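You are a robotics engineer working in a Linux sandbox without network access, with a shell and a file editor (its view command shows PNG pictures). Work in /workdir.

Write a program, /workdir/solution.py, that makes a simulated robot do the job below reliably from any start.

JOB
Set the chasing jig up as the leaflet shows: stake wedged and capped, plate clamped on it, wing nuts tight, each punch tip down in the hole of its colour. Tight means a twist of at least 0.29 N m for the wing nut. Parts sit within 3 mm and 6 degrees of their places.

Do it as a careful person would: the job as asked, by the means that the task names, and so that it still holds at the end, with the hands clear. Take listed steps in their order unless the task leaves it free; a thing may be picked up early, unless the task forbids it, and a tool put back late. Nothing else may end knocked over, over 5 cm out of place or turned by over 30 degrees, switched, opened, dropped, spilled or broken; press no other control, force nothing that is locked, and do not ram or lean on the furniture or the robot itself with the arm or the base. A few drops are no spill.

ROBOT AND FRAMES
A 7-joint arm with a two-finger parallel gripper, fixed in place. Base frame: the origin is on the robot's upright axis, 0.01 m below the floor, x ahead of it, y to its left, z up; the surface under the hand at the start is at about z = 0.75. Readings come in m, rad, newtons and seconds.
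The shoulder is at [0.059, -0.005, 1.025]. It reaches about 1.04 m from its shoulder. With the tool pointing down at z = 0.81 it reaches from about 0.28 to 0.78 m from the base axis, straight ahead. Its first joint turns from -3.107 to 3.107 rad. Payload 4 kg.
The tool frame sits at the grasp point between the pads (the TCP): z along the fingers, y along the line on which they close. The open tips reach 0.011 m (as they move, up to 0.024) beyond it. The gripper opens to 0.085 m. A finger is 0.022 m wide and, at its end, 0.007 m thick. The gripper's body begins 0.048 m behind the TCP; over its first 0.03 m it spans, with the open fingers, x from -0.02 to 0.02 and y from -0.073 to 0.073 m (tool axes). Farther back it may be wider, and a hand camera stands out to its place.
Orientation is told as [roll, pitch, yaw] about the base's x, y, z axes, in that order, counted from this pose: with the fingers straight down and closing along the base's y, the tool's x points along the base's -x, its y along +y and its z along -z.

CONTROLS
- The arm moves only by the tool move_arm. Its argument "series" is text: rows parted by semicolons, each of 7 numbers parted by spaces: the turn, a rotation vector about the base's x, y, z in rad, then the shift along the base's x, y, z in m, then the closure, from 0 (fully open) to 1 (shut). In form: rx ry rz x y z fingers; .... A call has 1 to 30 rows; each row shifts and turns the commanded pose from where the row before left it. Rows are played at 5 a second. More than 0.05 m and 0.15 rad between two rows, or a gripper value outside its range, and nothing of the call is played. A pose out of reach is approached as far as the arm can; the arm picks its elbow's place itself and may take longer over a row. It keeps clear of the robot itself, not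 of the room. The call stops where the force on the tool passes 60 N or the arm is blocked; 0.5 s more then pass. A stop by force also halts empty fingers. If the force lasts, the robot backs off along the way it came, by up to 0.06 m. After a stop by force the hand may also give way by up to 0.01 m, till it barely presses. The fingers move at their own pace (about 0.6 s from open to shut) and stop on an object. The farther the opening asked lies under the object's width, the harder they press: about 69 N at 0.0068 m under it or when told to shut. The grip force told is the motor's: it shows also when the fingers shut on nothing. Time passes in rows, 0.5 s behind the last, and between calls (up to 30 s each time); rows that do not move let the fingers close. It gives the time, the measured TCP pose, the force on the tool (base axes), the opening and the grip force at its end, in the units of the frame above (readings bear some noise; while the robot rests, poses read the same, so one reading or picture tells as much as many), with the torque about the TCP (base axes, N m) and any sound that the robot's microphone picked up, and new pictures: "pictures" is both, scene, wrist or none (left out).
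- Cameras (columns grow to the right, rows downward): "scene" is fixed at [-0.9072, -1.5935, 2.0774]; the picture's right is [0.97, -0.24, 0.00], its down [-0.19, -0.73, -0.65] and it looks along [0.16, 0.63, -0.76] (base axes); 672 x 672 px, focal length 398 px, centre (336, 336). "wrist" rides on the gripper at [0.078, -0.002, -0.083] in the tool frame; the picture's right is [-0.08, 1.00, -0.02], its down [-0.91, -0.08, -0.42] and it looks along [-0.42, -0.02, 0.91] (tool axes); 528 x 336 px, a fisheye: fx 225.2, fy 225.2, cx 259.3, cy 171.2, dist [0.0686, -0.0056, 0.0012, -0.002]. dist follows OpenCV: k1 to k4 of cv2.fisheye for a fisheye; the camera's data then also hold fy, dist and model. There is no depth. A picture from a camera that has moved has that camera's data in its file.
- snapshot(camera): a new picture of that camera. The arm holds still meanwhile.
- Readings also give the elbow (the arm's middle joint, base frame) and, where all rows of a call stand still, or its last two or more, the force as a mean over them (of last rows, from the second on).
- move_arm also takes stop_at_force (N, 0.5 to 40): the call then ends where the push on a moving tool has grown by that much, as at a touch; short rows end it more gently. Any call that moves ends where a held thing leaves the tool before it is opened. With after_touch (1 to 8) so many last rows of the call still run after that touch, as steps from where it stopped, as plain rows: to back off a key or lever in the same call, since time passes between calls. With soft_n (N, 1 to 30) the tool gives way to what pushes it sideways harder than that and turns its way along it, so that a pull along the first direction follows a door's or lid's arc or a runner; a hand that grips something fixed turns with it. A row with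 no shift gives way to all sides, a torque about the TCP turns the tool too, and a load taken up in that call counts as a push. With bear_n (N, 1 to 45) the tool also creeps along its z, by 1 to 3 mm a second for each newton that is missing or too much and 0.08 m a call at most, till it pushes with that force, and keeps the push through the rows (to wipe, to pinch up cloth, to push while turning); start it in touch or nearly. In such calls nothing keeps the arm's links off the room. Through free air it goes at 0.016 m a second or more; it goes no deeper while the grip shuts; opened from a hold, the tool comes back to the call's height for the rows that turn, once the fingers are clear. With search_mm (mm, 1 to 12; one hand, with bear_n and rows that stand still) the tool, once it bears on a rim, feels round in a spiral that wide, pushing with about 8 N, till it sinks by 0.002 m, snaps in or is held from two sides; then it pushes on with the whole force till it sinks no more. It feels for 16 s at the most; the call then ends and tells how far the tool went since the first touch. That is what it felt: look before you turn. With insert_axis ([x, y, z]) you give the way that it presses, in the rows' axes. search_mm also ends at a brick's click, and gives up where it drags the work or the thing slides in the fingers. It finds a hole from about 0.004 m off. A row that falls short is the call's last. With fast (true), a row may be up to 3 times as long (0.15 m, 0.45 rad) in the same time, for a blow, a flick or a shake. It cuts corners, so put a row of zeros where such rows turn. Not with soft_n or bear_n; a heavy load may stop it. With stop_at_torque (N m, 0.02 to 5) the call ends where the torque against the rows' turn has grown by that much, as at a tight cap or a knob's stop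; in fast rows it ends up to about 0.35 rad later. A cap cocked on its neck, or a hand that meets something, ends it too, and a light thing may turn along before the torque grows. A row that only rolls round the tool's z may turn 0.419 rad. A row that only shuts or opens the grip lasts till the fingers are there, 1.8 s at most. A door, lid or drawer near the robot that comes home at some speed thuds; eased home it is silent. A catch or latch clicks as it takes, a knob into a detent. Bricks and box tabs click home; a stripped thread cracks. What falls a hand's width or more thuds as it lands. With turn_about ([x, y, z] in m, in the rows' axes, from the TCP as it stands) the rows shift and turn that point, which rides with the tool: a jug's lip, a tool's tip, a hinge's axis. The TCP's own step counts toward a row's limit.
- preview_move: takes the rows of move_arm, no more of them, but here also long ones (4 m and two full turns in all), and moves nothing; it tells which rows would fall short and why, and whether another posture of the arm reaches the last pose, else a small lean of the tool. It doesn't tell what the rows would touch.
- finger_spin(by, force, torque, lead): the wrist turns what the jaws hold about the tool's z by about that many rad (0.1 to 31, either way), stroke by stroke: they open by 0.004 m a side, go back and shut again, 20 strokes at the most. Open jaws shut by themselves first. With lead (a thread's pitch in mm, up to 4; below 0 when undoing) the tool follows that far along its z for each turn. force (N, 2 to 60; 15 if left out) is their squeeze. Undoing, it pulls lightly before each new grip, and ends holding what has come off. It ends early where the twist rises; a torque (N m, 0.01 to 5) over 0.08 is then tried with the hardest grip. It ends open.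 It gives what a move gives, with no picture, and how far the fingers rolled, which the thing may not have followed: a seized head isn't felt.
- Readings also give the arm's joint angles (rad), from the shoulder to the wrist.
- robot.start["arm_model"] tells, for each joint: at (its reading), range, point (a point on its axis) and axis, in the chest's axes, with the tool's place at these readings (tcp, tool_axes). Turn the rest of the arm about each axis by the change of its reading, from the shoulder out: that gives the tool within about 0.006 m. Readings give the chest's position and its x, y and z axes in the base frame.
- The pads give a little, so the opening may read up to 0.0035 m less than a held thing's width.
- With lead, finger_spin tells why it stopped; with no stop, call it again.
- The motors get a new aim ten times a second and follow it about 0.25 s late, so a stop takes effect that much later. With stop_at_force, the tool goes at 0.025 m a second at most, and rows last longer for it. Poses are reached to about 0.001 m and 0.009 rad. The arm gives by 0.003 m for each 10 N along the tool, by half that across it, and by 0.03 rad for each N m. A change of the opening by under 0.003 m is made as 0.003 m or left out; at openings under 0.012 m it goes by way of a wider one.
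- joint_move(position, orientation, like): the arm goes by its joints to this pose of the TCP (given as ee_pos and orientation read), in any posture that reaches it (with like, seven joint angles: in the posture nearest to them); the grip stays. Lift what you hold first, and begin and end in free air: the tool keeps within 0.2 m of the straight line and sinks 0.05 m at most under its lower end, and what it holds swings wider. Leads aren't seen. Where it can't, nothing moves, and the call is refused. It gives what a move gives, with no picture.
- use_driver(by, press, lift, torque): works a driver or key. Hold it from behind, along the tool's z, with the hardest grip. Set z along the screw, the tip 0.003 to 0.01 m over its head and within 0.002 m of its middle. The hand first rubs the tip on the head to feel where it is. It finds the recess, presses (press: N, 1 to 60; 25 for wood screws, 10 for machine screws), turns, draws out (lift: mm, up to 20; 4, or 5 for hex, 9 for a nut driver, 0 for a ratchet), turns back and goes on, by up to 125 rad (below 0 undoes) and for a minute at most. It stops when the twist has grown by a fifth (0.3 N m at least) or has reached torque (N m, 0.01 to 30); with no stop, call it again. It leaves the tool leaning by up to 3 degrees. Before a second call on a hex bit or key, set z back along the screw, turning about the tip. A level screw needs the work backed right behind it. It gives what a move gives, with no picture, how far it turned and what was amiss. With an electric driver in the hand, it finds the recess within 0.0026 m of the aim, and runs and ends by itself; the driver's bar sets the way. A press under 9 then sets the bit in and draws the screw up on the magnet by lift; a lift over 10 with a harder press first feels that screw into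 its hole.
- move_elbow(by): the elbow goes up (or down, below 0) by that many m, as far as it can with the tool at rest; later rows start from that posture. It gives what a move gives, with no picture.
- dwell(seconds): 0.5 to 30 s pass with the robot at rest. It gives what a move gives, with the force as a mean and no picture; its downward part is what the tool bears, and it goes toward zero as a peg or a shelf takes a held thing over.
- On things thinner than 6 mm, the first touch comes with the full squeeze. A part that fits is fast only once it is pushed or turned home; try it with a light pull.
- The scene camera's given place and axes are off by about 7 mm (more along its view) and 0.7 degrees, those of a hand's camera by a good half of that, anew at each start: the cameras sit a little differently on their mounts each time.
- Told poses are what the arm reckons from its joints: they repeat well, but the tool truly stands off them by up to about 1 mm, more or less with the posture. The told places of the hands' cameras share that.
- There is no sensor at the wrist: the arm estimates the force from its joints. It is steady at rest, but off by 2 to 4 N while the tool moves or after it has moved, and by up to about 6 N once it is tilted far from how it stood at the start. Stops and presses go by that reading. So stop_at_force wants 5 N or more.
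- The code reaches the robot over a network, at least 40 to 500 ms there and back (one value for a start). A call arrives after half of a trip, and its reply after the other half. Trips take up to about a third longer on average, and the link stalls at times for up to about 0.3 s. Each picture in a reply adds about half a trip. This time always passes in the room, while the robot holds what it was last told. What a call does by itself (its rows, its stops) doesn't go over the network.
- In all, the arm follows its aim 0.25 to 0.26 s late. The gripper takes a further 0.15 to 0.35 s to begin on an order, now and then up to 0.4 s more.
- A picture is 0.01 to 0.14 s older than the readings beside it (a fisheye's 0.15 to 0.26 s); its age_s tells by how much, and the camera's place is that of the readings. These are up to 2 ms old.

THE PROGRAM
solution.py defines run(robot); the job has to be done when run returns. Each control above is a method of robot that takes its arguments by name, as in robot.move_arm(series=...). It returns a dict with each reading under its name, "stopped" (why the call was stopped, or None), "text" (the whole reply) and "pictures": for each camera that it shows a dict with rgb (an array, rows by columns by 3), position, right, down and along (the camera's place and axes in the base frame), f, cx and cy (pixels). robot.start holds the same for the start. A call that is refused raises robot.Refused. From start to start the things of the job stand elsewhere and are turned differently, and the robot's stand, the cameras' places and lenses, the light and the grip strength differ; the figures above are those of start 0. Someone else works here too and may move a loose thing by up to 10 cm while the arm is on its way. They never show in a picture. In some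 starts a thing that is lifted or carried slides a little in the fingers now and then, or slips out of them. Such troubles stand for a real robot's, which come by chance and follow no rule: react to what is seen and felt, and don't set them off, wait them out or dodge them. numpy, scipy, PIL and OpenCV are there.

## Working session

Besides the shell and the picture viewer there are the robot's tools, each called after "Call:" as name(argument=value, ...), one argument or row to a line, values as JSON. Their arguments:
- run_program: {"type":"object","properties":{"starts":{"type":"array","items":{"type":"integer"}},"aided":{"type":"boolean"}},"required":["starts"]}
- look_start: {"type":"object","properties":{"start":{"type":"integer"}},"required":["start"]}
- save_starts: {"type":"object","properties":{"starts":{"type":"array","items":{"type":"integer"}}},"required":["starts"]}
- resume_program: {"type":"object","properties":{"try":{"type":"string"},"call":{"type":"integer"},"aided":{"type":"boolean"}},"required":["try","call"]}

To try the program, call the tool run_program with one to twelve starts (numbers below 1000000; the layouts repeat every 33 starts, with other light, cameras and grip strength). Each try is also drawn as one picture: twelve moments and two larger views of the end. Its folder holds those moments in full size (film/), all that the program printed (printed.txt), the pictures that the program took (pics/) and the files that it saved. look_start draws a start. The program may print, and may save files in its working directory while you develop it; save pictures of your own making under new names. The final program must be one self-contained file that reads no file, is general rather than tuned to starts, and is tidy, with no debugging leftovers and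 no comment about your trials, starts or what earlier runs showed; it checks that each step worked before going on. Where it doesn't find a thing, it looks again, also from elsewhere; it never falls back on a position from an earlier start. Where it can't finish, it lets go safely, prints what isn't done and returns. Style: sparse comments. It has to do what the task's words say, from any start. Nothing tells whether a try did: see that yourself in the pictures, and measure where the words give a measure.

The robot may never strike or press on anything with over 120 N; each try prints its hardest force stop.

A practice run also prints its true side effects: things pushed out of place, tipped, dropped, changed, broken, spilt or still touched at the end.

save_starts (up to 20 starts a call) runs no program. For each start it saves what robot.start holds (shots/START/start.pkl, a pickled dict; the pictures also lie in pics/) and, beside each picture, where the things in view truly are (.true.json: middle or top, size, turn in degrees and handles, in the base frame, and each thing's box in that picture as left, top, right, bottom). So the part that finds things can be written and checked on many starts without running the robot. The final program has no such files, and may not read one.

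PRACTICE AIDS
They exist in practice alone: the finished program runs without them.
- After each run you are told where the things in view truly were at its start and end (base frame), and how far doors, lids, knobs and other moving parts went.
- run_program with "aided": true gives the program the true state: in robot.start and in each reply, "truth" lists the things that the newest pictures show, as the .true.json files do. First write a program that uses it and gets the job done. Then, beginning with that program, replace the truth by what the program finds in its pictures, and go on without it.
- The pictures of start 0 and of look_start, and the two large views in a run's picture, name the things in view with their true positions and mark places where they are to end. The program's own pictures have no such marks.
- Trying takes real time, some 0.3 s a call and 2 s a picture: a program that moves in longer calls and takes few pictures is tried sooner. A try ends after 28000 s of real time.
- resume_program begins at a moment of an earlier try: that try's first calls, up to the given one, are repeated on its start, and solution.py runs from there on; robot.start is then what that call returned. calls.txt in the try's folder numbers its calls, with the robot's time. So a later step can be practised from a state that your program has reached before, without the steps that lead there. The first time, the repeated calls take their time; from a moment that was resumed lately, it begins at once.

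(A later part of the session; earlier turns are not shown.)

View /workdir/pics/m.png

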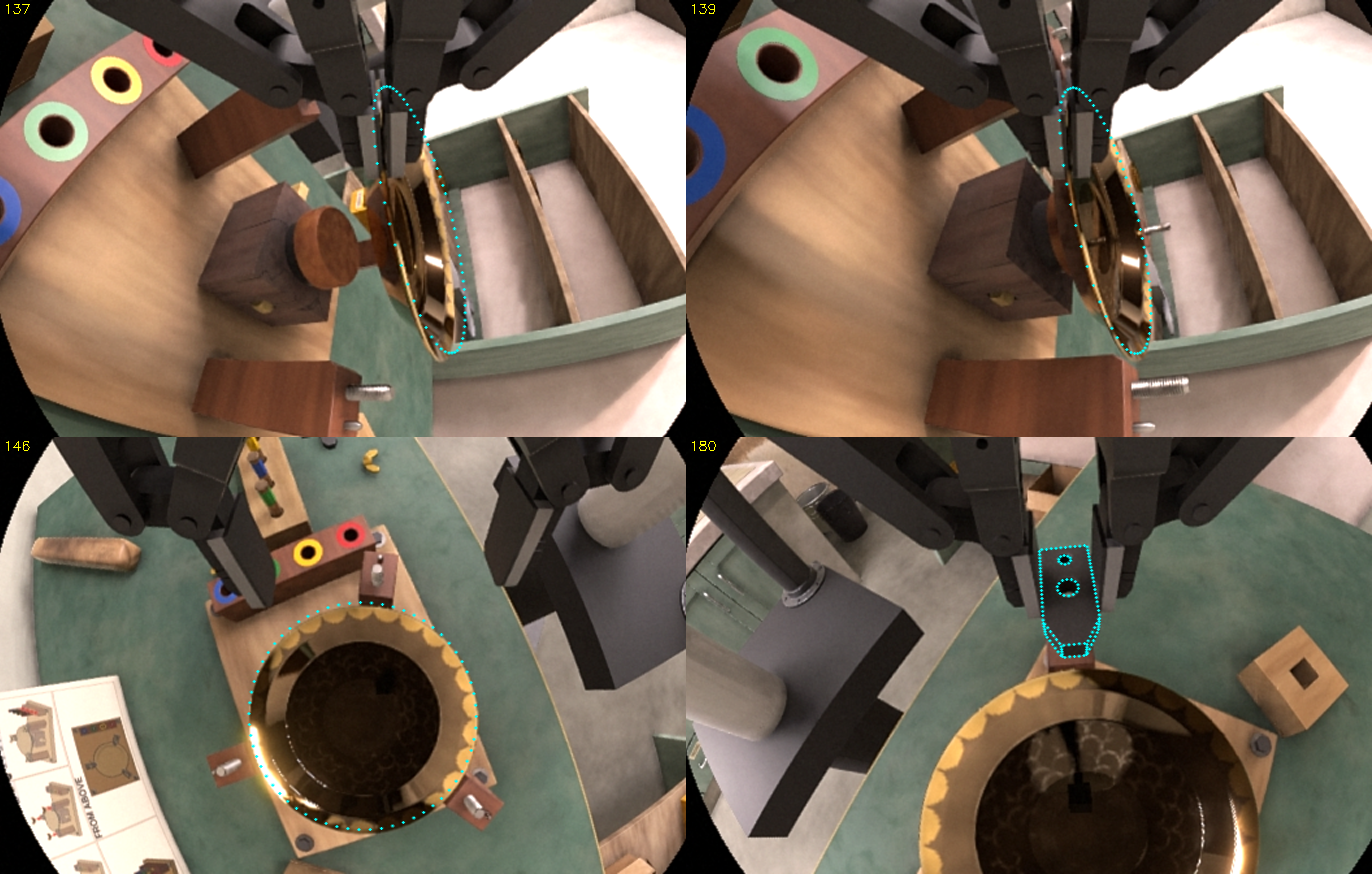

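```bash
cd /workdir && wc -l src/*.py dev/*.py && cat src/a_geom.py src/b_parts.py
```

```text
   183 src/a_geom.py
   133 src/b_parts.py
   206 src/c_pictures.py
   108 src/d_see.py
   189 src/e_arm.py
   102 src/f_bench.py
   155 src/g_plan.py
   145 src/h_look.py
   184 src/i_handle.py
   121 src/j_job.py
    61 dev/base0.py
    14 dev/e1.py
    21 dev/e2.py
    33 dev/e3.py
    34 dev/e4.py
    26 dev/e5.py
    12 dev/e6.py
    10 dev/e7.py
     8 dev/e8.py
     6 dev/ecommon.py
    37 dev/fitjig.py
    19 dev/fitjig2.py
    37 dev/fitjig3.py
    30 dev/fitparts.py
    63 dev/hooks.py
     8 dev/mock.py
    17 dev/mont.py
    15 dev/o.py
     5 dev/o2.py
    13 dev/ov.py
    12 dev/param.py
    18 dev/plantest.py
    12 dev/rep.py
     4 dev/show.py
     8 dev/st.py
    14 dev/stock.py
    12 dev/tab2.py
    22 dev/tri.py
    70 dev/util.py
  2167 total
"""Sets up the chasing jig: stake, wedge, cap, plate, dogs, wing nuts, punches.

Everything is found with the wrist camera by fitting shape models to its pictures.
Lengths are in metres; shapes are written in millimetres at scale 1.
"""
import collections
import contextlib
import functools
import itertools

import cv2
import numpy as np
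from scipy import ndimage
from scipy.spatial import ConvexHull
from scipy.spatial.transform import Rotation

MM = 0.001
DEG = np.pi / 180
EX, EY, EZ = np.eye(3)
TOOL_DOWN = np.diag([-1.0, 1.0, -1.0])


# ---------------------------------------------------------------- poses

def rot(vector):
    return cv2.Rodrigues(np.asarray(vector, float))[0]


def rotvec(matrix):
    return Rotation.from_matrix(matrix[:3, :3]).as_rotvec()


def pose(p=(0, 0, 0), R=np.eye(3)):
    T = np.eye(4)
    T[:3, :3], T[:3, 3] = R, p
    return T


def flat(p, yaw=0.0):
    return pose(p, rot(EZ * yaw))


def inv(T):
    return pose(-T[:3, :3].T @ T[:3, 3], T[:3, :3].T)


def apply(T, points):
    return np.asarray(points, float) @ T[:3, :3].T + T[:3, 3]


def shifted(T, by):
    return pose(T[:3, 3] + by, T[:3, :3])


def turned(T, vector, about):
    R = rot(vector)
    return pose(about + R @ (T[:3, 3] - about), R @ T[:3, :3])


def yaw_of(T):
    return np.arctan2(T[1, 0], T[0, 0])


def heading(angle):
    return np.array([np.cos(angle), np.sin(angle), 0.0])


def bearing(v):
    return np.arctan2(v[1], v[0])


def wrap(angle, period=2 * np.pi):
    return (angle + period / 2) % period - period / 2


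def norm(v):
    return np.linalg.norm(v, axis=-1)


def unit(v):
    return v / (norm(v)[..., None] + 1e-12)


def hand(yaw, pitch=0.0, roll=0.0):
    """Tool axes with the camera looking along yaw; pitch swings the fingers that way."""
    return rot(EZ * yaw) @ rot(EX * roll) @ rot(-EY * pitch) @ TOOL_DOWN


# ---------------------------------------------------------------- shapes

def circle(radius, x=0.0, y=0.0, n=24):
    a = (np.arange(n) + 0.5) * 2 * np.pi / n
    return np.c_[np.cos(a), np.sin(a)] * radius / np.cos(np.pi / n) + [x, y]


def rect(x0, x1, y0, y1):
    return np.array([[x0, y0], [x1, y0], [x1, y1], [x0, y1]], float)


def lifted(outline, z):
    return np.c_[outline, np.broadcast_to(z, len(outline))]


class Shape:
    """Convex solids, and points on their edges with the faces that meet there."""

    def __init__(self, step, mm):
        self.step, self.mm, self.rows, self.corners, self.planes = step, mm, [], [], []

    def edge(self, a, b, face1, face2, smooth=False):
        n = max(1, int(round(norm(b - a) / self.step)))
        for t in (np.arange(n) + 0.5) / n:
            self.rows.append(np.r_[(a + t * (b - a)) * self.mm, unit(b - a), face1, face2, smooth])

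    def solid(self, corners):
        self.corners.append(corners * self.mm)
        self.planes.append(np.unique(ConvexHull(corners * self.mm).equations.round(7), axis=0))

    def prism(self, outline, z0, z1, T=np.eye(4), smooth=False, foot=True, top=True):
        low, high = apply(T, lifted(outline, z0)), apply(T, lifted(outline, z1))
        up = T[:3, 2]
        sides = unit(np.cross(low - np.roll(low, 1, axis=0), up))
        for i in range(len(low)):
            if top:
                self.edge(high[i - 1], high[i], sides[i], up, smooth)
            if foot:
                self.edge(low[i - 1], low[i], sides[i], -up, smooth)
            self.edge(low[i - 1], high[i - 1], sides[i - 1], sides[i], smooth)
        self.solid(np.vstack([low, high]))

    def mark(self, outline, z, T=np.eye(4)):
        loop = apply(T, lifted(outline, z))
        for i in range(len(loop)):
            self.edge(loop[i - 1], loop[i], T[:3, 2], T[:3, 2])

    def finish(self):
        rows = np.array(self.rows)
        self.points, self.tangents, self.face1, self.face2 = np.split(rows[:, :12], 4, axis=1)
        self.smooth = rows[:, 12] > 0

    def contains(self, points):
        return np.any([(points @ planes[:, :3].T + planes[:, 3] < 0).all(axis=1) for planes in self.planes], axis=0)

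    def hides(self, points, eye):
        hidden = np.zeros(len(points), bool)
        for planes in self.planes:
            depth = points @ planes[:, :3].T + planes[:, 3] + 0.2 * MM
            rate = (eye - points) @ planes[:, :3].T
            t = -depth / np.where(np.abs(rate) < 1e-12, 1e-12, rate)
            enter = np.where(rate < 0, t, 0).max(axis=1)
            leave = np.where(rate >= 0, t, 1).min(axis=1)
            hidden |= enter < leave
        return hidden

    def visible(self, eye):
        to_eye = unit(eye - self.points)
        a, b = (to_eye * self.face1).sum(1), (to_eye * self.face2).sum(1)
        outline = a * b < 0
        index = np.flatnonzero(outline | (~self.smooth & (np.minimum(a, b) > 0.12)))
        index = index[~self.hides(self.points[index], eye)]
        return index, outline[index]


def finger_outlines(gap):
    """Outlines (y, z in mm, tool frame) and half widths of the links of one finger."""
    a = np.arctan2(37, 44) - np.arcsin((gap / MM / 2 - 5.7) / 57.5)
    c, s = np.cos(a), np.sin(a)
    y, tip = gap / MM / 2, 44 * c + 37 * s - 33
    ky, kz = 30.6 + 31.5 * c + 3.7 * s, -83.5 + 31.5 * s - 3.7 * c
    return [
        ([(y, tip), (y + 7.5, tip), (y + 7.5, tip - 38), (y, tip - 38)], 11),
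        ([(y + 7, tip - 4), (y + 14, tip - 20), (y + 14, tip - 45), (y + 7, tip - 45)], 8),
        ([(y + 1, tip - 39), (y + 14, tip - 38), (y + 30, tip - 46), (ky + 7, kz + 3),
          (ky + 5, kz - 6), (30, -90), (7, -78)], 19.5),
    ]


def gripper_solids(gap):
    solids = [np.array(list(itertools.product((-30, 30), (-38, 38), (-63, -75)))) * MM]
    for outline, half in finger_outlines(gap):
        for side in (-1, 1):
            solids.append(np.array([(x, side * y, z) for y, z in outline for x in (-half, half)]) * MM)
    return solids


# ---------------------------------------------------------------- models

ORIGIN = UP = (0, 0, 0)
FRONT = pose(R=np.array([[0, 0, -1], [-1, 0, 0], [0, 1, 0]]))
SIDE = pose(R=rot(EX * np.pi / 2))
POSTS = [flat(ORIGIN, k * 120 * DEG) for k in range(3)]
HOLES = [(-50.6 + 44.7 * k, -158.3) for k in range(4)]
BOARD_TOP, BLOCK_TOP, RACK_TOP, POST_TOP, STUD_TOP = 23.1, 82.4, 71.9, 131.1, 154.5
BLOCK, STUD, SLOT_FLOOR = 38.9, 95.3, 44


def draw_jig(shape):
    shape.prism(rect(-96.7, 134.8, -184.1, 130.1), 0, BOARD_TOP)
    shape.prism(rect(-BLOCK, BLOCK, -BLOCK, BLOCK), BOARD_TOP, BLOCK_TOP)
    shape.mark(rect(-9.8, 9.8, -11.8, 11.8), BLOCK_TOP)
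    shape.mark(rect(-6.2, 6.2, SLOT_FLOOR, 60.4), BLOCK, FRONT)
    post = np.array([(82.2, BOARD_TOP), (118.1, BOARD_TOP), (118.1, POST_TOP), (84.6, POST_TOP), (82.2, 126)])
    for T in POSTS:
        shape.prism(post, -12.3, 12.3, T @ SIDE)
        shape.prism(circle(3.1, STUD, n=12), POST_TOP, STUD_TOP, T, smooth=True, foot=False)
    shape.prism(rect(-69.4, 102.7, -175.5, -141.1), BOARD_TOP, RACK_TOP)
    for x, y in HOLES:
        shape.mark(circle(14.2, x, y, 16), RACK_TOP)
        shape.mark(circle(6.8, x, y, 12), RACK_TOP)
    for x, y in rect(-83, 121, -170, 116):
        shape.solid(np.vstack([lifted(circle(9, x, y, 6), z) for z in (BOARD_TOP, BOARD_TOP + 7)]))


def draw_stake(shape):
    shape.prism(circle(24, n=36), 50.4, 73.2, smooth=True)
    shape.prism(rect(-9.8, 9.8, -11.6, 11.6), 0, 50.4, top=False)
    for yaw in (0, np.pi):
        shape.mark(rect(-6.5, 6.5, 10.8, 29.2), 9.8, flat(ORIGIN, yaw) @ FRONT)


def draw_wedge(shape):
    shape.prism(np.array([(-60.5, 0), (60.5, 0), (60.5, 9.8), (-60.5, 19.2)]), -5.8, 5.8, SIDE)


def draw_cap(shape):
    shape.prism(circle(28.2, n=48), 0, 16.3, smooth=True)


def draw_plate(shape):
    shape.prism(circle(79.2, n=64), 17, 18.4, smooth=True)
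    shape.solid(np.vstack([lifted(circle(52), 0), lifted(circle(76), 17)]))


def draw_dog(shape):
    half = [(-25.7, 4.6), (-15.3, 10.5), (22.9, 10.5)]
    shape.prism(np.array([(x, -y) for x, y in half] + half[::-1]), 0, 9.8)
    shape.mark(circle(4.2, n=14), 9.8)
    shape.mark(circle(2.6, 15.3, n=10), 9.8)


def draw_nut(shape):
    shape.prism(circle(7.4), 0, 10.6, smooth=True)
    wing = np.array([(6.8, 2.8), (13, 5.5), (18.4, 10.2), (19.2, 14), (18.7, 18.3), (16, 19.8), (11.8, 19), (6.8, 10.6)])
    for yaw in (0, np.pi):
        shape.prism(wing, -1.7, 1.7, flat(ORIGIN, yaw) @ FRONT, smooth=True)


def draw_punch(shape):
    shape.prism(circle(5.9), 0, 94.5, smooth=True, foot=False)


def draw_stand(shape):
    shape.prism(rect(-89.5, 89.5, -29, 29), 0, 50.5)


def draw_keeper(shape):
    shape.prism(rect(-38.5, 38.5, -38.5, 38.5), 0, 38)


class Kind:
    """A kind of thing. Each rest is a tilt that it can lie at, and the turn after which it looks the same."""

    def __init__(self, name, draw, step, rests):
        self.name, self.draw, self.step, self.tilts = name, draw, step, rests

    def resize(self, scale):
        self.mm = scale * MM
        self.shape = Shape(self.step, self.mm)
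        self.draw(self.shape)
        self.shape.finish()
        self.corners = np.vstack(self.shape.corners)
        self.hull = np.vstack([self.corners, self.shape.points[::3]])
        self.middle = (self.corners.min(axis=0) + self.corners.max(axis=0)) / 2
        self.radius = norm(self.corners - self.middle).max()
        self.rests = [(resting(self, rot(np.array(tilt) * DEG)), period * DEG) for tilt, period in self.tilts]


def resting(kind, R, spot=ORIGIN):
    """The pose of a thing with these axes that touches the level of a spot, with its middle above it."""
    return pose(spot - np.r_[(R @ kind.middle)[:2], (kind.corners @ R[2]).min()], R)


JIG = Kind("jig", draw_jig, 6, [])
STAKE = Kind("stake", draw_stake, 2, [(UP, 0)])
WEDGE = Kind("wedge", draw_wedge, 3, [(UP, 360)])
CAP = Kind("cap", draw_cap, 3, [(UP, 0)])
PLATE = Kind("plate", draw_plate, 6, [(UP, 0)])
DOG = Kind("dog", draw_dog, 2, [(UP, 360)])
NUT = Kind("wing nut", draw_nut, 1.5, [(UP, 180), ((0, 90, 0), 360)])
PUNCH = Kind("punch", draw_punch, 2, [(UP, 0)])
STAND = Kind("punch stand", draw_stand, 6, [(UP, 180)])
KEEPER = Kind("keeper", draw_keeper, 6, [(UP, 90)])
KINDS = [JIG, STAKE, WEDGE, CAP, PLATE, DOG, NUT, PUNCH, STAND, KEEPER]


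class Thing:
    def __init__(self, kind, T):
        self.kind, self.T, self.moves = kind, T, 0

    @property
    def middle(self):
        return apply(self.T, self.kind.middle)

    def solids(self):
        return [apply(self.T, corners) for corners in self.kind.shape.corners]


def unhidden(things):
    """A test for which points an eye sees past these things."""
    def keep(points, eye):
        seen = np.ones(len(points), bool)
        for thing in things:
            back = inv(thing.T)
            seen &= ~thing.kind.shape.hides(apply(back, points), apply(back, eye))
        return seen
    return keep
```

```bash
cd /workdir && cat src/c_pictures.py src/d_see.py
```

```text
# ---------------------------------------------------------------- pictures

def sample(image, uv):
    """Bilinear samples of an image at an array of pixel positions."""
    spots = uv.reshape(-1, 2).astype(np.float32)
    grid = np.vstack([spots, np.zeros((1024 - len(spots) % 1024, 2), np.float32)]).reshape(-1, 1024, 2)
    values = cv2.remap(image, grid, None, cv2.INTER_LINEAR)
    return values.reshape(-1, *image.shape[2:])[:len(spots)].reshape(uv.shape[:-1] + image.shape[2:])


def disc(radius):
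    return cv2.getStructuringElement(cv2.MORPH_ELLIPSE, (2 * radius + 1,) * 2)


def chroma(rgb):
    """Log ratios red/green and blue/green."""
    logs = np.log(np.asarray(rgb, np.float32) + 4)
    return logs[..., ::2] - logs[..., 1:2]


def edge_field(rgb):
    """Per pixel, the direction of the edge as a doubled angle from the first axis; clear edges have length 1."""
    image = cv2.GaussianBlur(np.dstack([np.log(rgb[..., 1] + 4), 2 * chroma(rgb)]), (0, 0), 0.7)
    dx, dy = np.gradient(image, axis=(0, 1))
    tensor = np.dstack([(dy * dy - dx * dx).sum(2), (-2 * dx * dy).sum(2), (dx * dx + dy * dy).sum(2)])
    tensor = cv2.GaussianBlur(tensor, (0, 0), 0.7)
    return tensor[..., :2] / (tensor[..., 2:] + 0.003)


class Optics:
    """What all views share: the correction (shift, turn) of the camera's told place, and the table top's chroma."""

    def __init__(self):
        self.mount, self.green = np.zeros(6), np.zeros(2)


class View:
    """A picture of the wrist camera."""

    def __init__(self, picture, tool, gap, optics):
        u, _, vt = np.linalg.svd(np.array([picture["right"], picture["down"], picture["along"]]).T)
        self.told = pose(picture["position"], u @ vt)
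        self.tool, self.gap, self.optics = tool, gap, optics
        self.focal = np.array([picture["f"], picture["fy"]])
        self.centre = np.array([picture["cx"], picture["cy"]]) - 0.5
        self.lens = np.r_[np.asarray(picture["dist"])[::-1], 1.0]
        self.rgb = np.asarray(picture["rgb"], np.float32)

    def camera(self, mount=None):
        mount = self.optics.mount if mount is None else mount
        return self.told @ pose(mount[:3], rot(mount[3:6]))

    @property
    def eye(self):
        return self.camera()[:3, 3]

    def project(self, points, mount=None):
        q = apply(inv(self.camera(mount)), points)
        r = np.hypot(q[..., 0], q[..., 1]) + 1e-12
        angle = np.minimum(np.arctan2(r, q[..., 2]), 1.5)
        return q[..., :2] * (angle * np.polyval(self.lens, angle ** 2) / r)[..., None] * self.focal + self.centre

    def rays(self, uv):
        m = (np.asarray(uv, float) - self.centre) / self.focal
        angle = radius = np.minimum(norm(m), 1.45)
        for _ in range(8):
            angle = radius / np.polyval(self.lens, angle ** 2)
        local = np.concatenate([unit(m) * np.sin(angle)[..., None], np.cos(angle)[..., None]], axis=-1)
        return local @ self.camera()[:3, :3].T

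    def on_level(self, uv, z):
        rays, eye = self.rays(uv), self.eye
        return eye + rays * ((z - eye[2]) / np.minimum(rays[..., 2], -1e-3))[..., None]

    def cover(self, solids, grow=0):
        """Mask of the pixels that these convex solids cover."""
        mask = np.zeros(self.rgb.shape[:2], np.uint8)
        camera = self.camera()
        steps = np.linspace(0, 1, 8, endpoint=False)[:, None]
        for corners in solids:
            q = apply(inv(camera), corners)
            if q[:, 2].max() < 0.01:
                continue
            q[:, 2] = np.maximum(q[:, 2], 0.003)
            rim = q[cv2.convexHull((q[:, :2] / q[:, 2:]).astype(np.float32), returnPoints=False)[:, 0]]
            loop = rim[:, None] + steps * (np.roll(rim, -1, axis=0) - rim)[:, None]
            uv = self.project(apply(camera, loop.reshape(-1, 3)))
            cv2.fillPoly(mask, [np.round(uv * 8).astype(np.int32)], 1, shift=3)
        if grow:
            mask = cv2.dilate(mask, disc(grow))
        return mask > 0

    def clear(self):
        rows, cols = np.indices(self.rgb.shape[:2])
        clear = np.hypot(cols - self.centre[0], rows - self.centre[1]) < 254
        clear[:2] = clear[-2:] = clear[:, :2] = clear[:, -2:] = False
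        fingers = [apply(self.tool, s) for s in gripper_solids(self.gap)]
        return (clear & ~self.cover(fingers, 3 if self.optics.mount.any() else 16)).astype(np.float32)

    def edges(self):
        return edge_field(self.rgb)

    def table_colour(self):
        """The chroma of the greenest of the large even areas."""
        rgb = cv2.blur(self.rgb, (5, 5))
        colours = chroma(rgb[(self.clear > 0) & (rgb.max(axis=2) < 200)])[::7]
        colour = np.median(colours[colours[:, 0] < np.percentile(colours[:, 0], 12)], axis=0)
        for _ in range(5):
            colour = np.average(colours, axis=0, weights=(norm(colours - colour) < 0.07) + 1e-9)
        return colour

    def oddness(self):
        """How unlike the table top each pixel is; the top itself stays under about 1."""
        rgb = cv2.GaussianBlur(self.rgb, (0, 0), 0.8)
        tint, light = norm(chroma(rgb) - self.optics.green), np.log(rgb[..., 1] + 4)
        plain = (tint < 0.07) * self.clear + np.float32(1e-4)
        usual = cv2.blur(light * plain, (41, 41)) / cv2.blur(plain, (41, 41))
        return np.minimum(np.hypot(tint / 0.08, (light - usual) / 0.4) + (rgb.min(axis=2) > 210), 4).astype(np.float32)

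    def foreign(self, uv):
        return np.clip(sample(self.oddness, uv) - 0.75, 0, 1)

    def trace(self, shape, T, keep=None, mount=None):
        """A shape's visible edge points: their indices, which are outline, their pixels and directions."""
        eye = self.camera(mount)[:3, 3]
        index, outline = shape.visible(apply(np.linalg.inv(T), eye))
        points = apply(T, shape.points[index])
        uv = self.project(points, mount)
        along = unit(self.project(apply(T, shape.points[index] + shape.tangents[index] * 1e-4), mount) - uv)
        use = (sample(self.clear, uv) > 0.99) & (keep(points, eye) if keep else True)
        return index[use], outline[use], uv[use], along[use]

    def find_edges(self, uv, along, reach):
        """For model edge pixels: the picture's edge nearby, its normal and a weight."""
        normal = along[:, ::-1] * [1, -1]
        offsets = np.arange(-reach - 1, reach + 1.01, 0.5)
        spots = uv[:, None] + offsets[:, None] * normal[:, None]
        profile = sum(sample(self.rgb, spots + k * along[:, None]) for k in (-1, 0, 1)) / 3
        slope = norm(ndimage.gaussian_filter1d(profile, 1.3, axis=1, order=1, mode="nearest")) * 2
        left, middle, right = slope[:, :-2], slope[:, 1:-1], slope[:, 2:]
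        offsets = offsets[1:-1]
        merit = np.sqrt(middle) * ((middle >= left) & (middle > right)) * np.exp(-(offsets / reach) ** 2)
        best = np.arange(len(uv)), merit.argmax(axis=1)
        bend = np.minimum(left[best] - 2 * middle[best] + right[best], -1e-6)
        offset = offsets[best[1]] + np.clip(0.25 * (left[best] - right[best]) / bend, -0.5, 0.5)
        weight = np.clip((middle[best] - 2) / 8, 0, 1) * (merit[best] > 0)
        found = uv + offset[:, None] * normal
        return found, normal, weight * (sample(self.clear, found) > 0.99)


class Fit:
    """Robust least squares of a shape's edges against the edges in some views.

    `place(x)` gives the shape's pose for parameters x, and `spread` how far each is expected to lie
    from its first value. With `calibrate`, the last six parameters are the camera mount.
    """

    def __init__(self, shape, views, place, first, spread, reaches, keep=None, calibrate=False):
        def errors(x):
            T, mount = place(x), x[-6:] if calibrate else None
            return np.concatenate([((view.project(apply(T, points), mount) - found) * normal).sum(1)
                                   for view, points, found, normal, _ in matches])

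        first, spread = np.array(first, float), np.array(spread, float)
        self.x, self.quality = first, 0.0
        for reach in reaches:
            matches = []
            for view in views:
                index, _, uv, along = view.trace(shape, place(self.x), keep, self.x[-6:] if calibrate else None)
                if len(index) > 5:
                    matches.append((view, shape.points[index], *view.find_edges(uv, along, reach)))
            if not matches:
                break
            strength, misfit = np.concatenate([m[4] for m in matches]), errors(self.x)
            J = np.array([errors(self.x + d) - misfit for d in np.diag(spread * 1e-4)]).T * 1e4
            step = np.zeros(len(first))
            for tolerance in np.array([1.0, 0.5, 0.3, 0.25]) * reach:
                weight = strength / (1 + ((misfit + J @ step) / tolerance) ** 2) ** 2
                H = J.T @ (J * weight[:, None]) + np.eye(len(first))
                step = -np.linalg.solve(H, J.T @ (weight * misfit) + (self.x - first) / spread)
            self.x = self.x + step * spread
            self.quality = np.mean((np.abs(misfit + J @ step) < 0.8) & (strength > 0.1))
        self.T = place(self.x)


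def agreement(shape, T, views, keep=None):
    """How well the views show a shape: edge support, contrast with the table top, and warmth of its colour."""
    support, weights, contrast, warmth = [], [], [], []
    for view in views:
        index, outline, uv, along = view.trace(shape, T, keep)
        angle = 2 * np.arctan2(along[:, 0], along[:, 1])
        support.extend((sample(view.edges, uv) * np.c_[np.cos(angle), np.sin(angle)]).sum(1))
        weights.extend(np.where(outline, 1, 0.4))
        normal = along[:, ::-1] * [1, -1]
        bulge = view.project(apply(T, shape.points[index] + (shape.face1 + shape.face2)[index] * 1e-4)) - uv
        out = (2.5 * normal * np.sign((bulge * normal).sum(1))[:, None])[outline]
        contrast.extend(view.foreign(uv[outline] - out) - view.foreign(uv[outline] + 1.4 * out))
        warmth.extend(chroma(sample(view.rgb, uv[outline] - out)) - view.optics.green)
    if len(contrast) < 10:
        return 0.0, 0.0, np.zeros(2)
    return np.average(support, weights=weights), np.mean(contrast), np.median(warmth, axis=0)


# ---------------------------------------------------------------- finding things

CELL = 2 * MM


def level_grid(centre, half, cell):
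    steps = np.arange(-round(half / cell), round(half / cell) + 1) * cell
    return centre + steps[:, None, None] * EX + steps[None, :, None] * EY


def peaks(score, size, floor):
    spots = np.argwhere((score == ndimage.maximum_filter(score, size)) & (score > floor))
    return spots[np.argsort(-score[tuple(spots.T)])]


def fill(image, corners, value):
    """Paints the hull of some (row, column) positions."""
    cv2.fillConvexPoly(image, cv2.convexHull(np.round(corners[:, 1::-1] * 16).astype(np.int32)), value, shift=4)


def sized_pose(x):
    return flat(x[:3], x[3]) @ np.diag([x[4], x[4], x[4], 1])


def jig_guesses(view, table):
    """Jig poses (x, y, z, yaw, scale) that put the rack on four dark holes in a row."""
    grid = level_grid(np.r_[view.eye[:2], table + RACK_TOP * MM], 0.42, 1.5 * MM)
    uv = view.project(grid)
    light = np.log(cv2.GaussianBlur(sample(view.rgb, uv).max(axis=2), (0, 0), 1.2) + 10)
    around = [np.roll(light, step, (0, 1)) for step in np.round(circle(7, n=10)).astype(int)]
    score = (np.min(around, axis=0) - light) * (sample(view.clear, uv) > 0.99)
    holes = grid[tuple(peaks(score, 13, 0.25)[:25].T)]
    for a, b in itertools.permutations(holes, 2):
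        scale = norm(b - a) / ((HOLES[3][0] - HOLES[0][0]) * MM)
        if 0.8 < scale < 1.3 and all(norm(holes - a - (b - a) * t).min() < 0.005 for t in (1 / 3, 2 / 3)):
            T = flat(a, bearing(b - a))
            yield np.r_[apply(T, -np.r_[HOLES[0], RACK_TOP] * MM * scale), yaw_of(T), scale]


def features(view, uv):
    return np.dstack([edge_field(sample(view.rgb, uv)), view.foreign(uv)])


def top_view(views, grid, known, layers=features):
    """Layers on a level grid, blended from the views past the known things, and how well each cell was seen."""
    total, weights = np.zeros(grid.shape, np.float32), np.zeros(grid.shape[:2], np.float32)
    solids = [solid for thing in known for solid in thing.solids()]
    for view in views:
        reach = 1.3 * (view.eye[2] - grid[0, 0, 2])
        rows = np.flatnonzero(np.abs(grid[:, 0, 0] - view.eye[0]) < reach)
        cols = np.flatnonzero(np.abs(grid[0, :, 1] - view.eye[1]) < reach)
        if min(len(rows), len(cols)) < 5:
            continue
        near = np.s_[rows[0]:rows[-1] + 1, cols[0]:cols[-1] + 1]
        uv, rays = view.project(grid[near]), view.eye - grid[near]
        weight = sample(view.clear * ~view.cover(solids, 1), uv) * (0.3 / norm(rays)) ** 4 * unit(rays)[..., 2] ** 6
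        total[near] += weight[..., None] * layers(view, uv)
        weights[near] += weight
    return total / (weights[..., None] + 1e-3), weights


def template(kind, T, size):
    """What `top_view` would show of a thing near the origin."""
    index, _ = kind.shape.visible(apply(inv(T), 2 * EZ))
    spots = np.round(apply(T, kind.shape.points[index])[:, :2] / CELL).astype(int) + size
    angles = 2 * bearing(T[:3, :3] @ kind.shape.tangents[index].T)
    image = np.zeros((2 * size + 1, 2 * size + 1, 3), np.float32)
    np.add.at(image, tuple(spots.T), np.c_[np.cos(angles), np.sin(angles), 0 * angles] / len(index))
    inside = np.zeros(image.shape[:2], np.uint8)
    for corners in kind.shape.corners:
        fill(inside, apply(T, corners) / CELL + size, 1)
    ring = cv2.dilate(inside, disc(3)) - inside
    image[..., 2] = (inside / inside.sum() - ring / ring.sum()) / 2
    return image


def guesses(kind, views, centre, half, known, allowed, count):
    """Likely poses of a thing that rests at the height of `centre`: for each way it can lie, a few spots and turns."""
    size = int(kind.radius / CELL) + 5
    grid = level_grid(centre, half + size * CELL, CELL)
    for rest, period in kind.rests:
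        index, _ = kind.shape.visible(apply(inv(rest), 2 * EZ))
        seen, _ = top_view(views, grid + EZ * np.median(apply(rest, kind.shape.points[index])[:, 2]), known)
        yaws = np.linspace(0, period, int(period * min(size / 3, 10)) + 1, endpoint=False)
        patterns = [template(kind, flat(ORIGIN, yaw) @ rest, size) for yaw in yaws]
        spots = peaks(functools.reduce(np.maximum, (cv2.matchTemplate(seen, p, cv2.TM_CCORR) for p in patterns)), size, 0.28)
        for i, j in np.maximum(spots[allowed(grid[tuple(spots.T + size)])][:count] - 5, 0):
            window = seen[i:i + 2 * size + 11, j:j + 2 * size + 11]
            scores = np.array([cv2.matchTemplate(window, p, cv2.TM_CCORR) for p in patterns])
            floor = 0.8 * scores.max()
            while scores.max() > floor:
                k, di, dj = np.unravel_index(scores.argmax(), scores.shape)
                scores[abs(wrap(yaws - yaws[k], period or 1)) < 35 * DEG] = 0
                yield flat(grid[i + di + size, j + dj + size], yaws[k]) @ rest


def settle(kind, T, views, keep, reaches=(5, 3, 2, 2)):
    """The best fitting pose near T for a thing that keeps its tilt and about its height."""
    middle = apply(T, kind.middle)
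    return Fit(kind.shape, views, lambda x: shifted(turned(T, EZ * x[3], middle), x[:3]),
               np.zeros(4), [0.005, 0.005, 0.0001, 0.2], reaches, keep).T


def best_views(views, point, count=3):
    clear = [view for view in views if sample(view.clear, view.project(point[None]))[0] > 0.99]
    return sorted(clear, key=lambda view: norm(view.eye - point))[:count]
```

```bash
cd /workdir && cat src/e_arm.py src/f_bench.py
```

```text
# ---------------------------------------------------------------- arm

SHOULDER = np.array([0.06, 0.0, 1.025])
UPPER_ARM, FOREARM, WRIST = 0.4208, 0.3143, 0.3095
OPEN = 0.085


class Trouble(Exception):
    """A step did not work."""


class Gone(Trouble):
    """A thing is not where it was."""

    def __init__(self, thing):
        super().__init__(f"the {thing.kind.name} is not where it was")
        self.thing = thing


def wrist_of(T):
    return T[:3, 3] - T[:3, 2] * WRIST - SHOULDER


def angle_about(a, b, axis):
    return np.arctan2((np.cross(a, b) * axis).sum(-1), (a * b).sum(-1))


def postures(T):
    """Strain and joint angles for a tool pose, at each swivel of the elbow. From 100 on it can't be taken."""
    w, z = wrist_of(T), T[:3, 2]
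    d, swivel, side = norm(w), np.arange(-48, 49, 6) * DEG, unit(np.cross(EZ, w))
    lift = np.arccos(np.clip((UPPER_ARM ** 2 + d ** 2 - FOREARM ** 2) / (2 * UPPER_ARM * d), -1, 0.999))
    out = np.cos(swivel)[:, None] * np.cross(w / d, side) + np.sin(swivel)[:, None] * side
    upper = np.cos(lift) * w / d + np.sin(lift) * out
    fore = unit(w - upper * UPPER_ARM)
    ahead = np.where(upper[:, :2] @ w[:2] < 0, -1, 1)
    axis2, axis4, axis6 = unit(np.cross(EZ, upper)) * ahead[:, None], unit(np.cross(upper, fore)), unit(np.cross(fore, z))
    q = np.c_[bearing(upper.T * ahead), ahead * np.arccos(upper[:, 2]), -angle_about(axis2, axis4, upper),
              angle_about(upper, fore, axis4), -angle_about(axis4, axis6, fore), angle_about(fore, z, axis6),
              -angle_about(axis6, -T[:3, 1], z)]
    near = np.c_[(q[:, 5] - 1.7) / 0.27, (0.6 - q[:, 5]) / 0.3, (np.abs(q[:, 6]) - 2.55) / 0.4,
                 (np.abs(q[:, 4]) - 1.5) / 0.7]
    beyond = (near.max(axis=1) > 1) | (not 0.262 < d < 0.728 or norm(w[:2]) < 0.2)
    return swivel ** 2 * 2 + (np.maximum(near, 0) ** 2).sum(1) + max(0, (d - 0.68) / 0.05) ** 2 + 100 * beyond, q


def strain(T):
    least = postures(T)[0].min()
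    return least if least < 100 else np.inf


def posture(T, *later):
    """Joint angles for a pose, with the elbow where it also suits the poses that follow."""
    strains, joints = postures(T)
    return joints[np.argmin(strains + sum(postures(other)[0] for other in later))]


def tool_at(q):
    T = pose(SHOULDER)
    for turn, bend, length in ((q[0], q[1], UPPER_ARM), (-q[2], q[3], FOREARM), (-q[4], q[5], WRIST)):
        T = T @ pose(R=rot(EZ * turn) @ rot(EY * bend)) @ pose(EZ * length)
    return T @ flat(ORIGIN, np.pi - q[6])


def raised(T, height):
    """The pose lifted to at least a height, and drawn in as far as the reach then demands."""
    limit, T = max(0.71, norm(wrist_of(T))), shifted(T, EZ * max(0.0, height - T[2, 3]))
    w = wrist_of(T)
    return shifted(T, heading(bearing(w)) * min(0.0, np.sqrt(max(limit ** 2 - w[2] ** 2, 0.0)) - norm(w[:2])))


def between(A, B, step=0.045, turn=0.14):
    shift, vector = B[:3, 3] - A[:3, 3], rotvec(B[:3, :3] @ A[:3, :3].T)
    n = int(max(1, np.ceil(norm(shift) / step), np.ceil(norm(vector) / turn)))
    return [pose(A[:3, 3] + shift * t, rot(vector * t) @ A[:3, :3]) for t in np.arange(1, n + 1) / n]


def arc(A, last_joint, B, height, radius=1.0, lean=1.0):
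    """Three legs of poses: up from A to a height, round the base within a radius, and down to B."""
    a, b = split_pose(A, last_joint), split_pose(B, posture(B)[1][6])
    high_a, high_b = (np.r_[v[:2], max(v[2], height), v[3:]] for v in (a, b))
    in_a, in_b = (np.r_[v[0], min(v[1], radius), v[2], v[3:5] * lean, v[5]] for v in (high_a, high_b))
    limit = max(0.71, norm(wrist_of(A)), norm(wrist_of(B)))

    def leg(u, v):
        d = v - u
        n = int(max(norm(d[:3] * [max(u[1], v[1]), 1, 1]) / 0.04, (abs(d[0] + d[5]) + norm(d[3:5])) / 0.13) + 0.99)
        return [within_reach(join_pose(u + d * (i + 1) / n), limit) for i in range(n)]

    return leg(a, high_a), leg(high_a, in_a) + leg(in_a, in_b) + leg(in_b, high_b), leg(high_b, b)[:-1] + [B]


def series(start, poses, closure):
    rows = []
    for A, B in zip([start] + poses, poses):
        row = np.r_[rotvec(B[:3, :3] @ A[:3, :3].T), B[:3, 3] - A[:3, 3], closure]
        rows.append(" ".join(f"{v:.6f}" for v in row))
    return "; ".join(rows)


class Arm:
    """The robot's controls, worked with absolute poses. `aim` follows the commanded pose."""

    def __init__(self, robot):
        self.robot, self.closure, self.optics = robot, 0.0, Optics()
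        self.note(robot.start)
        self.aim = self.tool

    def note(self, reply):
        self.reply = reply
        self.tool = pose(reply["ee_pos"], Rotation.from_euler("xyz", reply["orientation"]).as_matrix() @ TOOL_DOWN)
        self.gap, self.force = reply["finger_gap"], np.array(reply["ft_force"])
        self.joints = np.array(reply["joint angles"])
        return reply

    def play(self, poses, turn=0.148, **options):
        """Moves through the poses; False where it was stopped or fell short."""
        poses = [T for A, B in zip([self.aim] + poses, poses) for T in between(A, B, 0.049, turn)]
        for i in range(0, len(poses), 30):
            part = poses[i:i + 30]
            reply = self.note(self.robot.move_arm(series=series(self.aim, part, self.closure), **options))
            if reply["stopped"] or "out of reach" in reply["text"]:
                self.aim = self.tool
                return False
            self.aim = self.tool if "bear_n" in options else part[-1]
        return True

    def line(self, T, step=0.045, **options):
        return np.allclose(self.aim, T, atol=1e-5) or self.play(between(self.aim, T, step), **options)

    def move(self, by, step=0.02, **options):
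        return self.line(shifted(self.aim, by), step, **options)

    def twist(self, angle, rise=0.0, **options):
        """Rolls the downward tool about its own axis, anticlockwise as seen from above."""
        parts = np.linspace(0, 1, int(abs(angle) / 0.4) + 2)[1:]
        return self.play([self.aim @ flat(-EZ * rise * t, -angle * t) for t in parts], 0.41, **options)

    def settle(self, T):
        """In free air: a fine move from the measured pose, in the whole steps that the arm can make."""
        shift = np.round((T - self.tool)[:3, 3] / MM) * MM
        turn = np.round(rotvec(T[:3, :3] @ self.tool[:3, :3].T) / (0.5 * DEG)) * 0.5 * DEG
        self.aim = self.tool
        if shift.any() or turn.any():
            self.line(shifted(turned(self.tool, turn, self.tool[:3, 3]), shift), 0.01)

    def press(self, goal, way, force, past=0.004, step=0.003):
        """Advances along a way until a little past the goal or until it is held up; gives what is left to go."""
        left = (goal - self.tool)[:3, 3] @ way
        for _ in range(4):
            free = self.move(way * ((goal - self.aim)[:3, 3] @ way + past), step, stop_at_force=force)
            before, left = left, (goal - self.tool)[:3, 3] @ way
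            if free or left < 0.001 or before - left < 0.001:
                break
        return left

    def call(self, control, **arguments):
        reply = self.note(getattr(self.robot, control)(**arguments))
        self.aim = self.tool
        return reply

    def swing(self, joints, T=None):
        """Goes by the joints to a posture, or to the pose T in nearly that posture."""
        start, pieces = self.joints, int(abs(joints - self.joints)[:4].max() / 0.9) + 1
        for q in np.linspace(start, joints, pieces + 1)[1:]:
            goal = T if T is not None and np.allclose(q, joints) else tool_at(q)
            angles = Rotation.from_matrix(goal[:3, :3] @ TOOL_DOWN).as_euler("xyz")
            try:
                self.call("joint_move", position=goal[:3, 3].tolist(), orientation=angles.tolist(), like=q.tolist())
            except self.robot.Refused:
                return False
            if self.reply["stopped"]:
                return False
        return True

    def jaws(self, gap):
        closure = float(np.clip(1 - gap / OPEN, 0, 1))
        if closure != self.closure:
            self.closure = closure
            self.play([self.aim])

    def view(self):
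        return View(self.reply["pictures"]["wrist"], self.tool, self.gap, self.optics)

    def look(self):
        self.play([self.aim], pictures="wrist")
        return self.view()


# ---------------------------------------------------------------- the bench

WALL = 0.34
SLOTS = (-64.5, -21.5, 21.5, 64.5)


def opened(mask, radius):
    return cv2.morphologyEx(mask.astype(np.uint8), cv2.MORPH_OPEN, disc(int(radius / CELL))) > 0


def rating(thing, views, keep):
    """From about 0.7 up, the views show the thing there."""
    support, contrast, colour = agreement(thing.kind.shape, thing.T, views, keep)
    warmth = colour[0] - colour[1]
    off_colour = {STAKE: warmth - 0.25, DOG: warmth - 0.2, CAP: 0.4 - warmth}.get(thing.kind, 0)
    return support + contrast / 2 - np.clip(3 * off_colour, 0, 0.6)


def refined(kind, poses, views, keep):
    """The rating of the thing that fits best near one of some guessed poses, and that thing."""
    things = [Thing(kind, settle(kind, T, views, keep)) for T in poses]
    return max(((rating(thing, views, keep), thing) for thing in things), key=lambda pair: pair[0])


def colour_at(points, views, keep):
    """The chroma of the most strongly coloured of the looks that the views had at some points."""
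    colours = [chroma(sample(view.rgb, view.project(points)))[
        keep(points, view.eye) & (sample(view.clear, view.project(points)) > 0.99)] - view.optics.green for view in views]
    colours = [np.median(colour, axis=0) for colour in colours if len(colour) > len(points) / 2]
    return np.median(sorted(colours, key=norm)[len(colours) // 2:], axis=0) if colours else np.zeros(2)


class Bench:
    """What is known of the table: the jig with the parts on it, loose things, and the heights of all else."""

    def __init__(self, jig):
        self.jig, self.z = jig, jig[2, 3]
        self.grid = level_grid(jig[:3, 3], 0.85, CELL)
        self.placed, self.loose = [Thing(JIG, jig)], []

    def others(self, thing=None):
        return [other for other in self.placed + self.loose if other is not thing]

    def cells(self, points):
        return (points[..., :2] - self.grid[0, 0, :2]) / CELL

    def at(self, image, points):
        i, j = np.clip(np.round(self.cells(points)).astype(int), 0, len(image) - 1).T
        return image[i, j]

    def chart(self, views):
        """Maps the table top. Beyond it stands a wall, what is broad slopes like the leaflet, and the rest is low."""
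        odd, weight = top_view(views, self.grid, self.others(), lambda view, uv: sample(view.oddness, uv)[..., None])
        covered = cv2.dilate(self.relief(self.others()), disc(4)) > self.z
        odd = np.where(weight > 0.004, odd[..., 0], 4) * ~covered
        labels, _ = ndimage.label(opened(odd < 1.1, 0.016) | covered)
        top = np.argwhere(labels == self.at(labels, self.jig[:3, 3]))
        self.table = np.zeros(odd.shape, np.uint8)
        fill(self.table, cv2.boxPoints(cv2.minAreaRect(top.astype(np.float32))), 1)
        odd *= self.table
        beyond = (ndimage.distance_transform_edt(self.table == 0) * CELL > 0.07) & (norm(self.grid[..., :2]) > 0.6)
        broad, back = opened(odd > 1.1, 0.05), apply(inv(self.jig), self.grid)[..., 0]
        easel = np.clip(0.1 + 1.5 * (back - back[broad & (back > 0.17)].min(initial=1)), 0.1, WALL)
        self.bulky = opened(odd > 2.5, 0.02) | broad | beyond
        self.strays = opened(odd > 2, 0.003) & ~broad
        self.clutter = np.float32(self.z + np.select([beyond, broad, opened(odd > 2.5, 0.012)], [WALL, easel, 0.05]))

    def relief(self, things):
        heights = np.zeros(self.grid.shape[:2], np.float32)
        for solid in sorted((solid for thing in things for solid in thing.solids()), key=lambda s: s[:, 2].max()):
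            fill(heights, self.cells(solid), solid[:, 2].max())
        return heights

    def has_room(self, thing):
        """Whether a thing could be there without sharing its place with another."""
        points = apply(thing.T, thing.kind.shape.points * 0.8 + thing.kind.middle * 0.2)
        return not any(other.kind.shape.contains(apply(inv(other.T), points)).mean() > 0.03 for other in self.others(thing))

    def find(self, kind, views, centre, half, area, count):
        """Ratings and things of a kind that may lie in an area near a point."""
        known = self.others()
        return [refined(kind, [T], best_views(views, apply(T, kind.middle)), unhidden(known))
                for T in guesses(kind, views, centre, half, known, functools.partial(self.at, area), count)]

    def take_stock(self, views, counts):
        """Finds up to so many things of each kind on the table, the large ones first."""
        self.loose = []
        for group in ((PLATE, STAND, KEEPER), (CAP, STAKE), (WEDGE, DOG, NUT)):
            self.chart(views)
            area = cv2.dilate(self.table, np.ones((121, 121))) if PLATE in group else self.table
            area = (area > 0) & (self.relief(self.others()) < self.z) & ~(self.bulky & (NUT in group))
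            found = [pair for kind in group for pair in self.find(kind, views, self.jig[:3, 3], 0.7, area, counts[kind] + 4)]
            for score, thing in sorted(found, key=lambda pair: -pair[0]):
                wanted = sum(other.kind is thing.kind for other in self.loose) < counts[thing.kind]
                if score > 0.6 and wanted and self.has_room(thing):
                    self.loose.append(thing)
                    thing.score = score  #D
                    if thing.kind is STAND:
                        self.loose += [Thing(PUNCH, thing.T @ pose(np.array([x, 0, 6]) * STAND.mm)) for x in SLOTS]
        self.chart(views)
```

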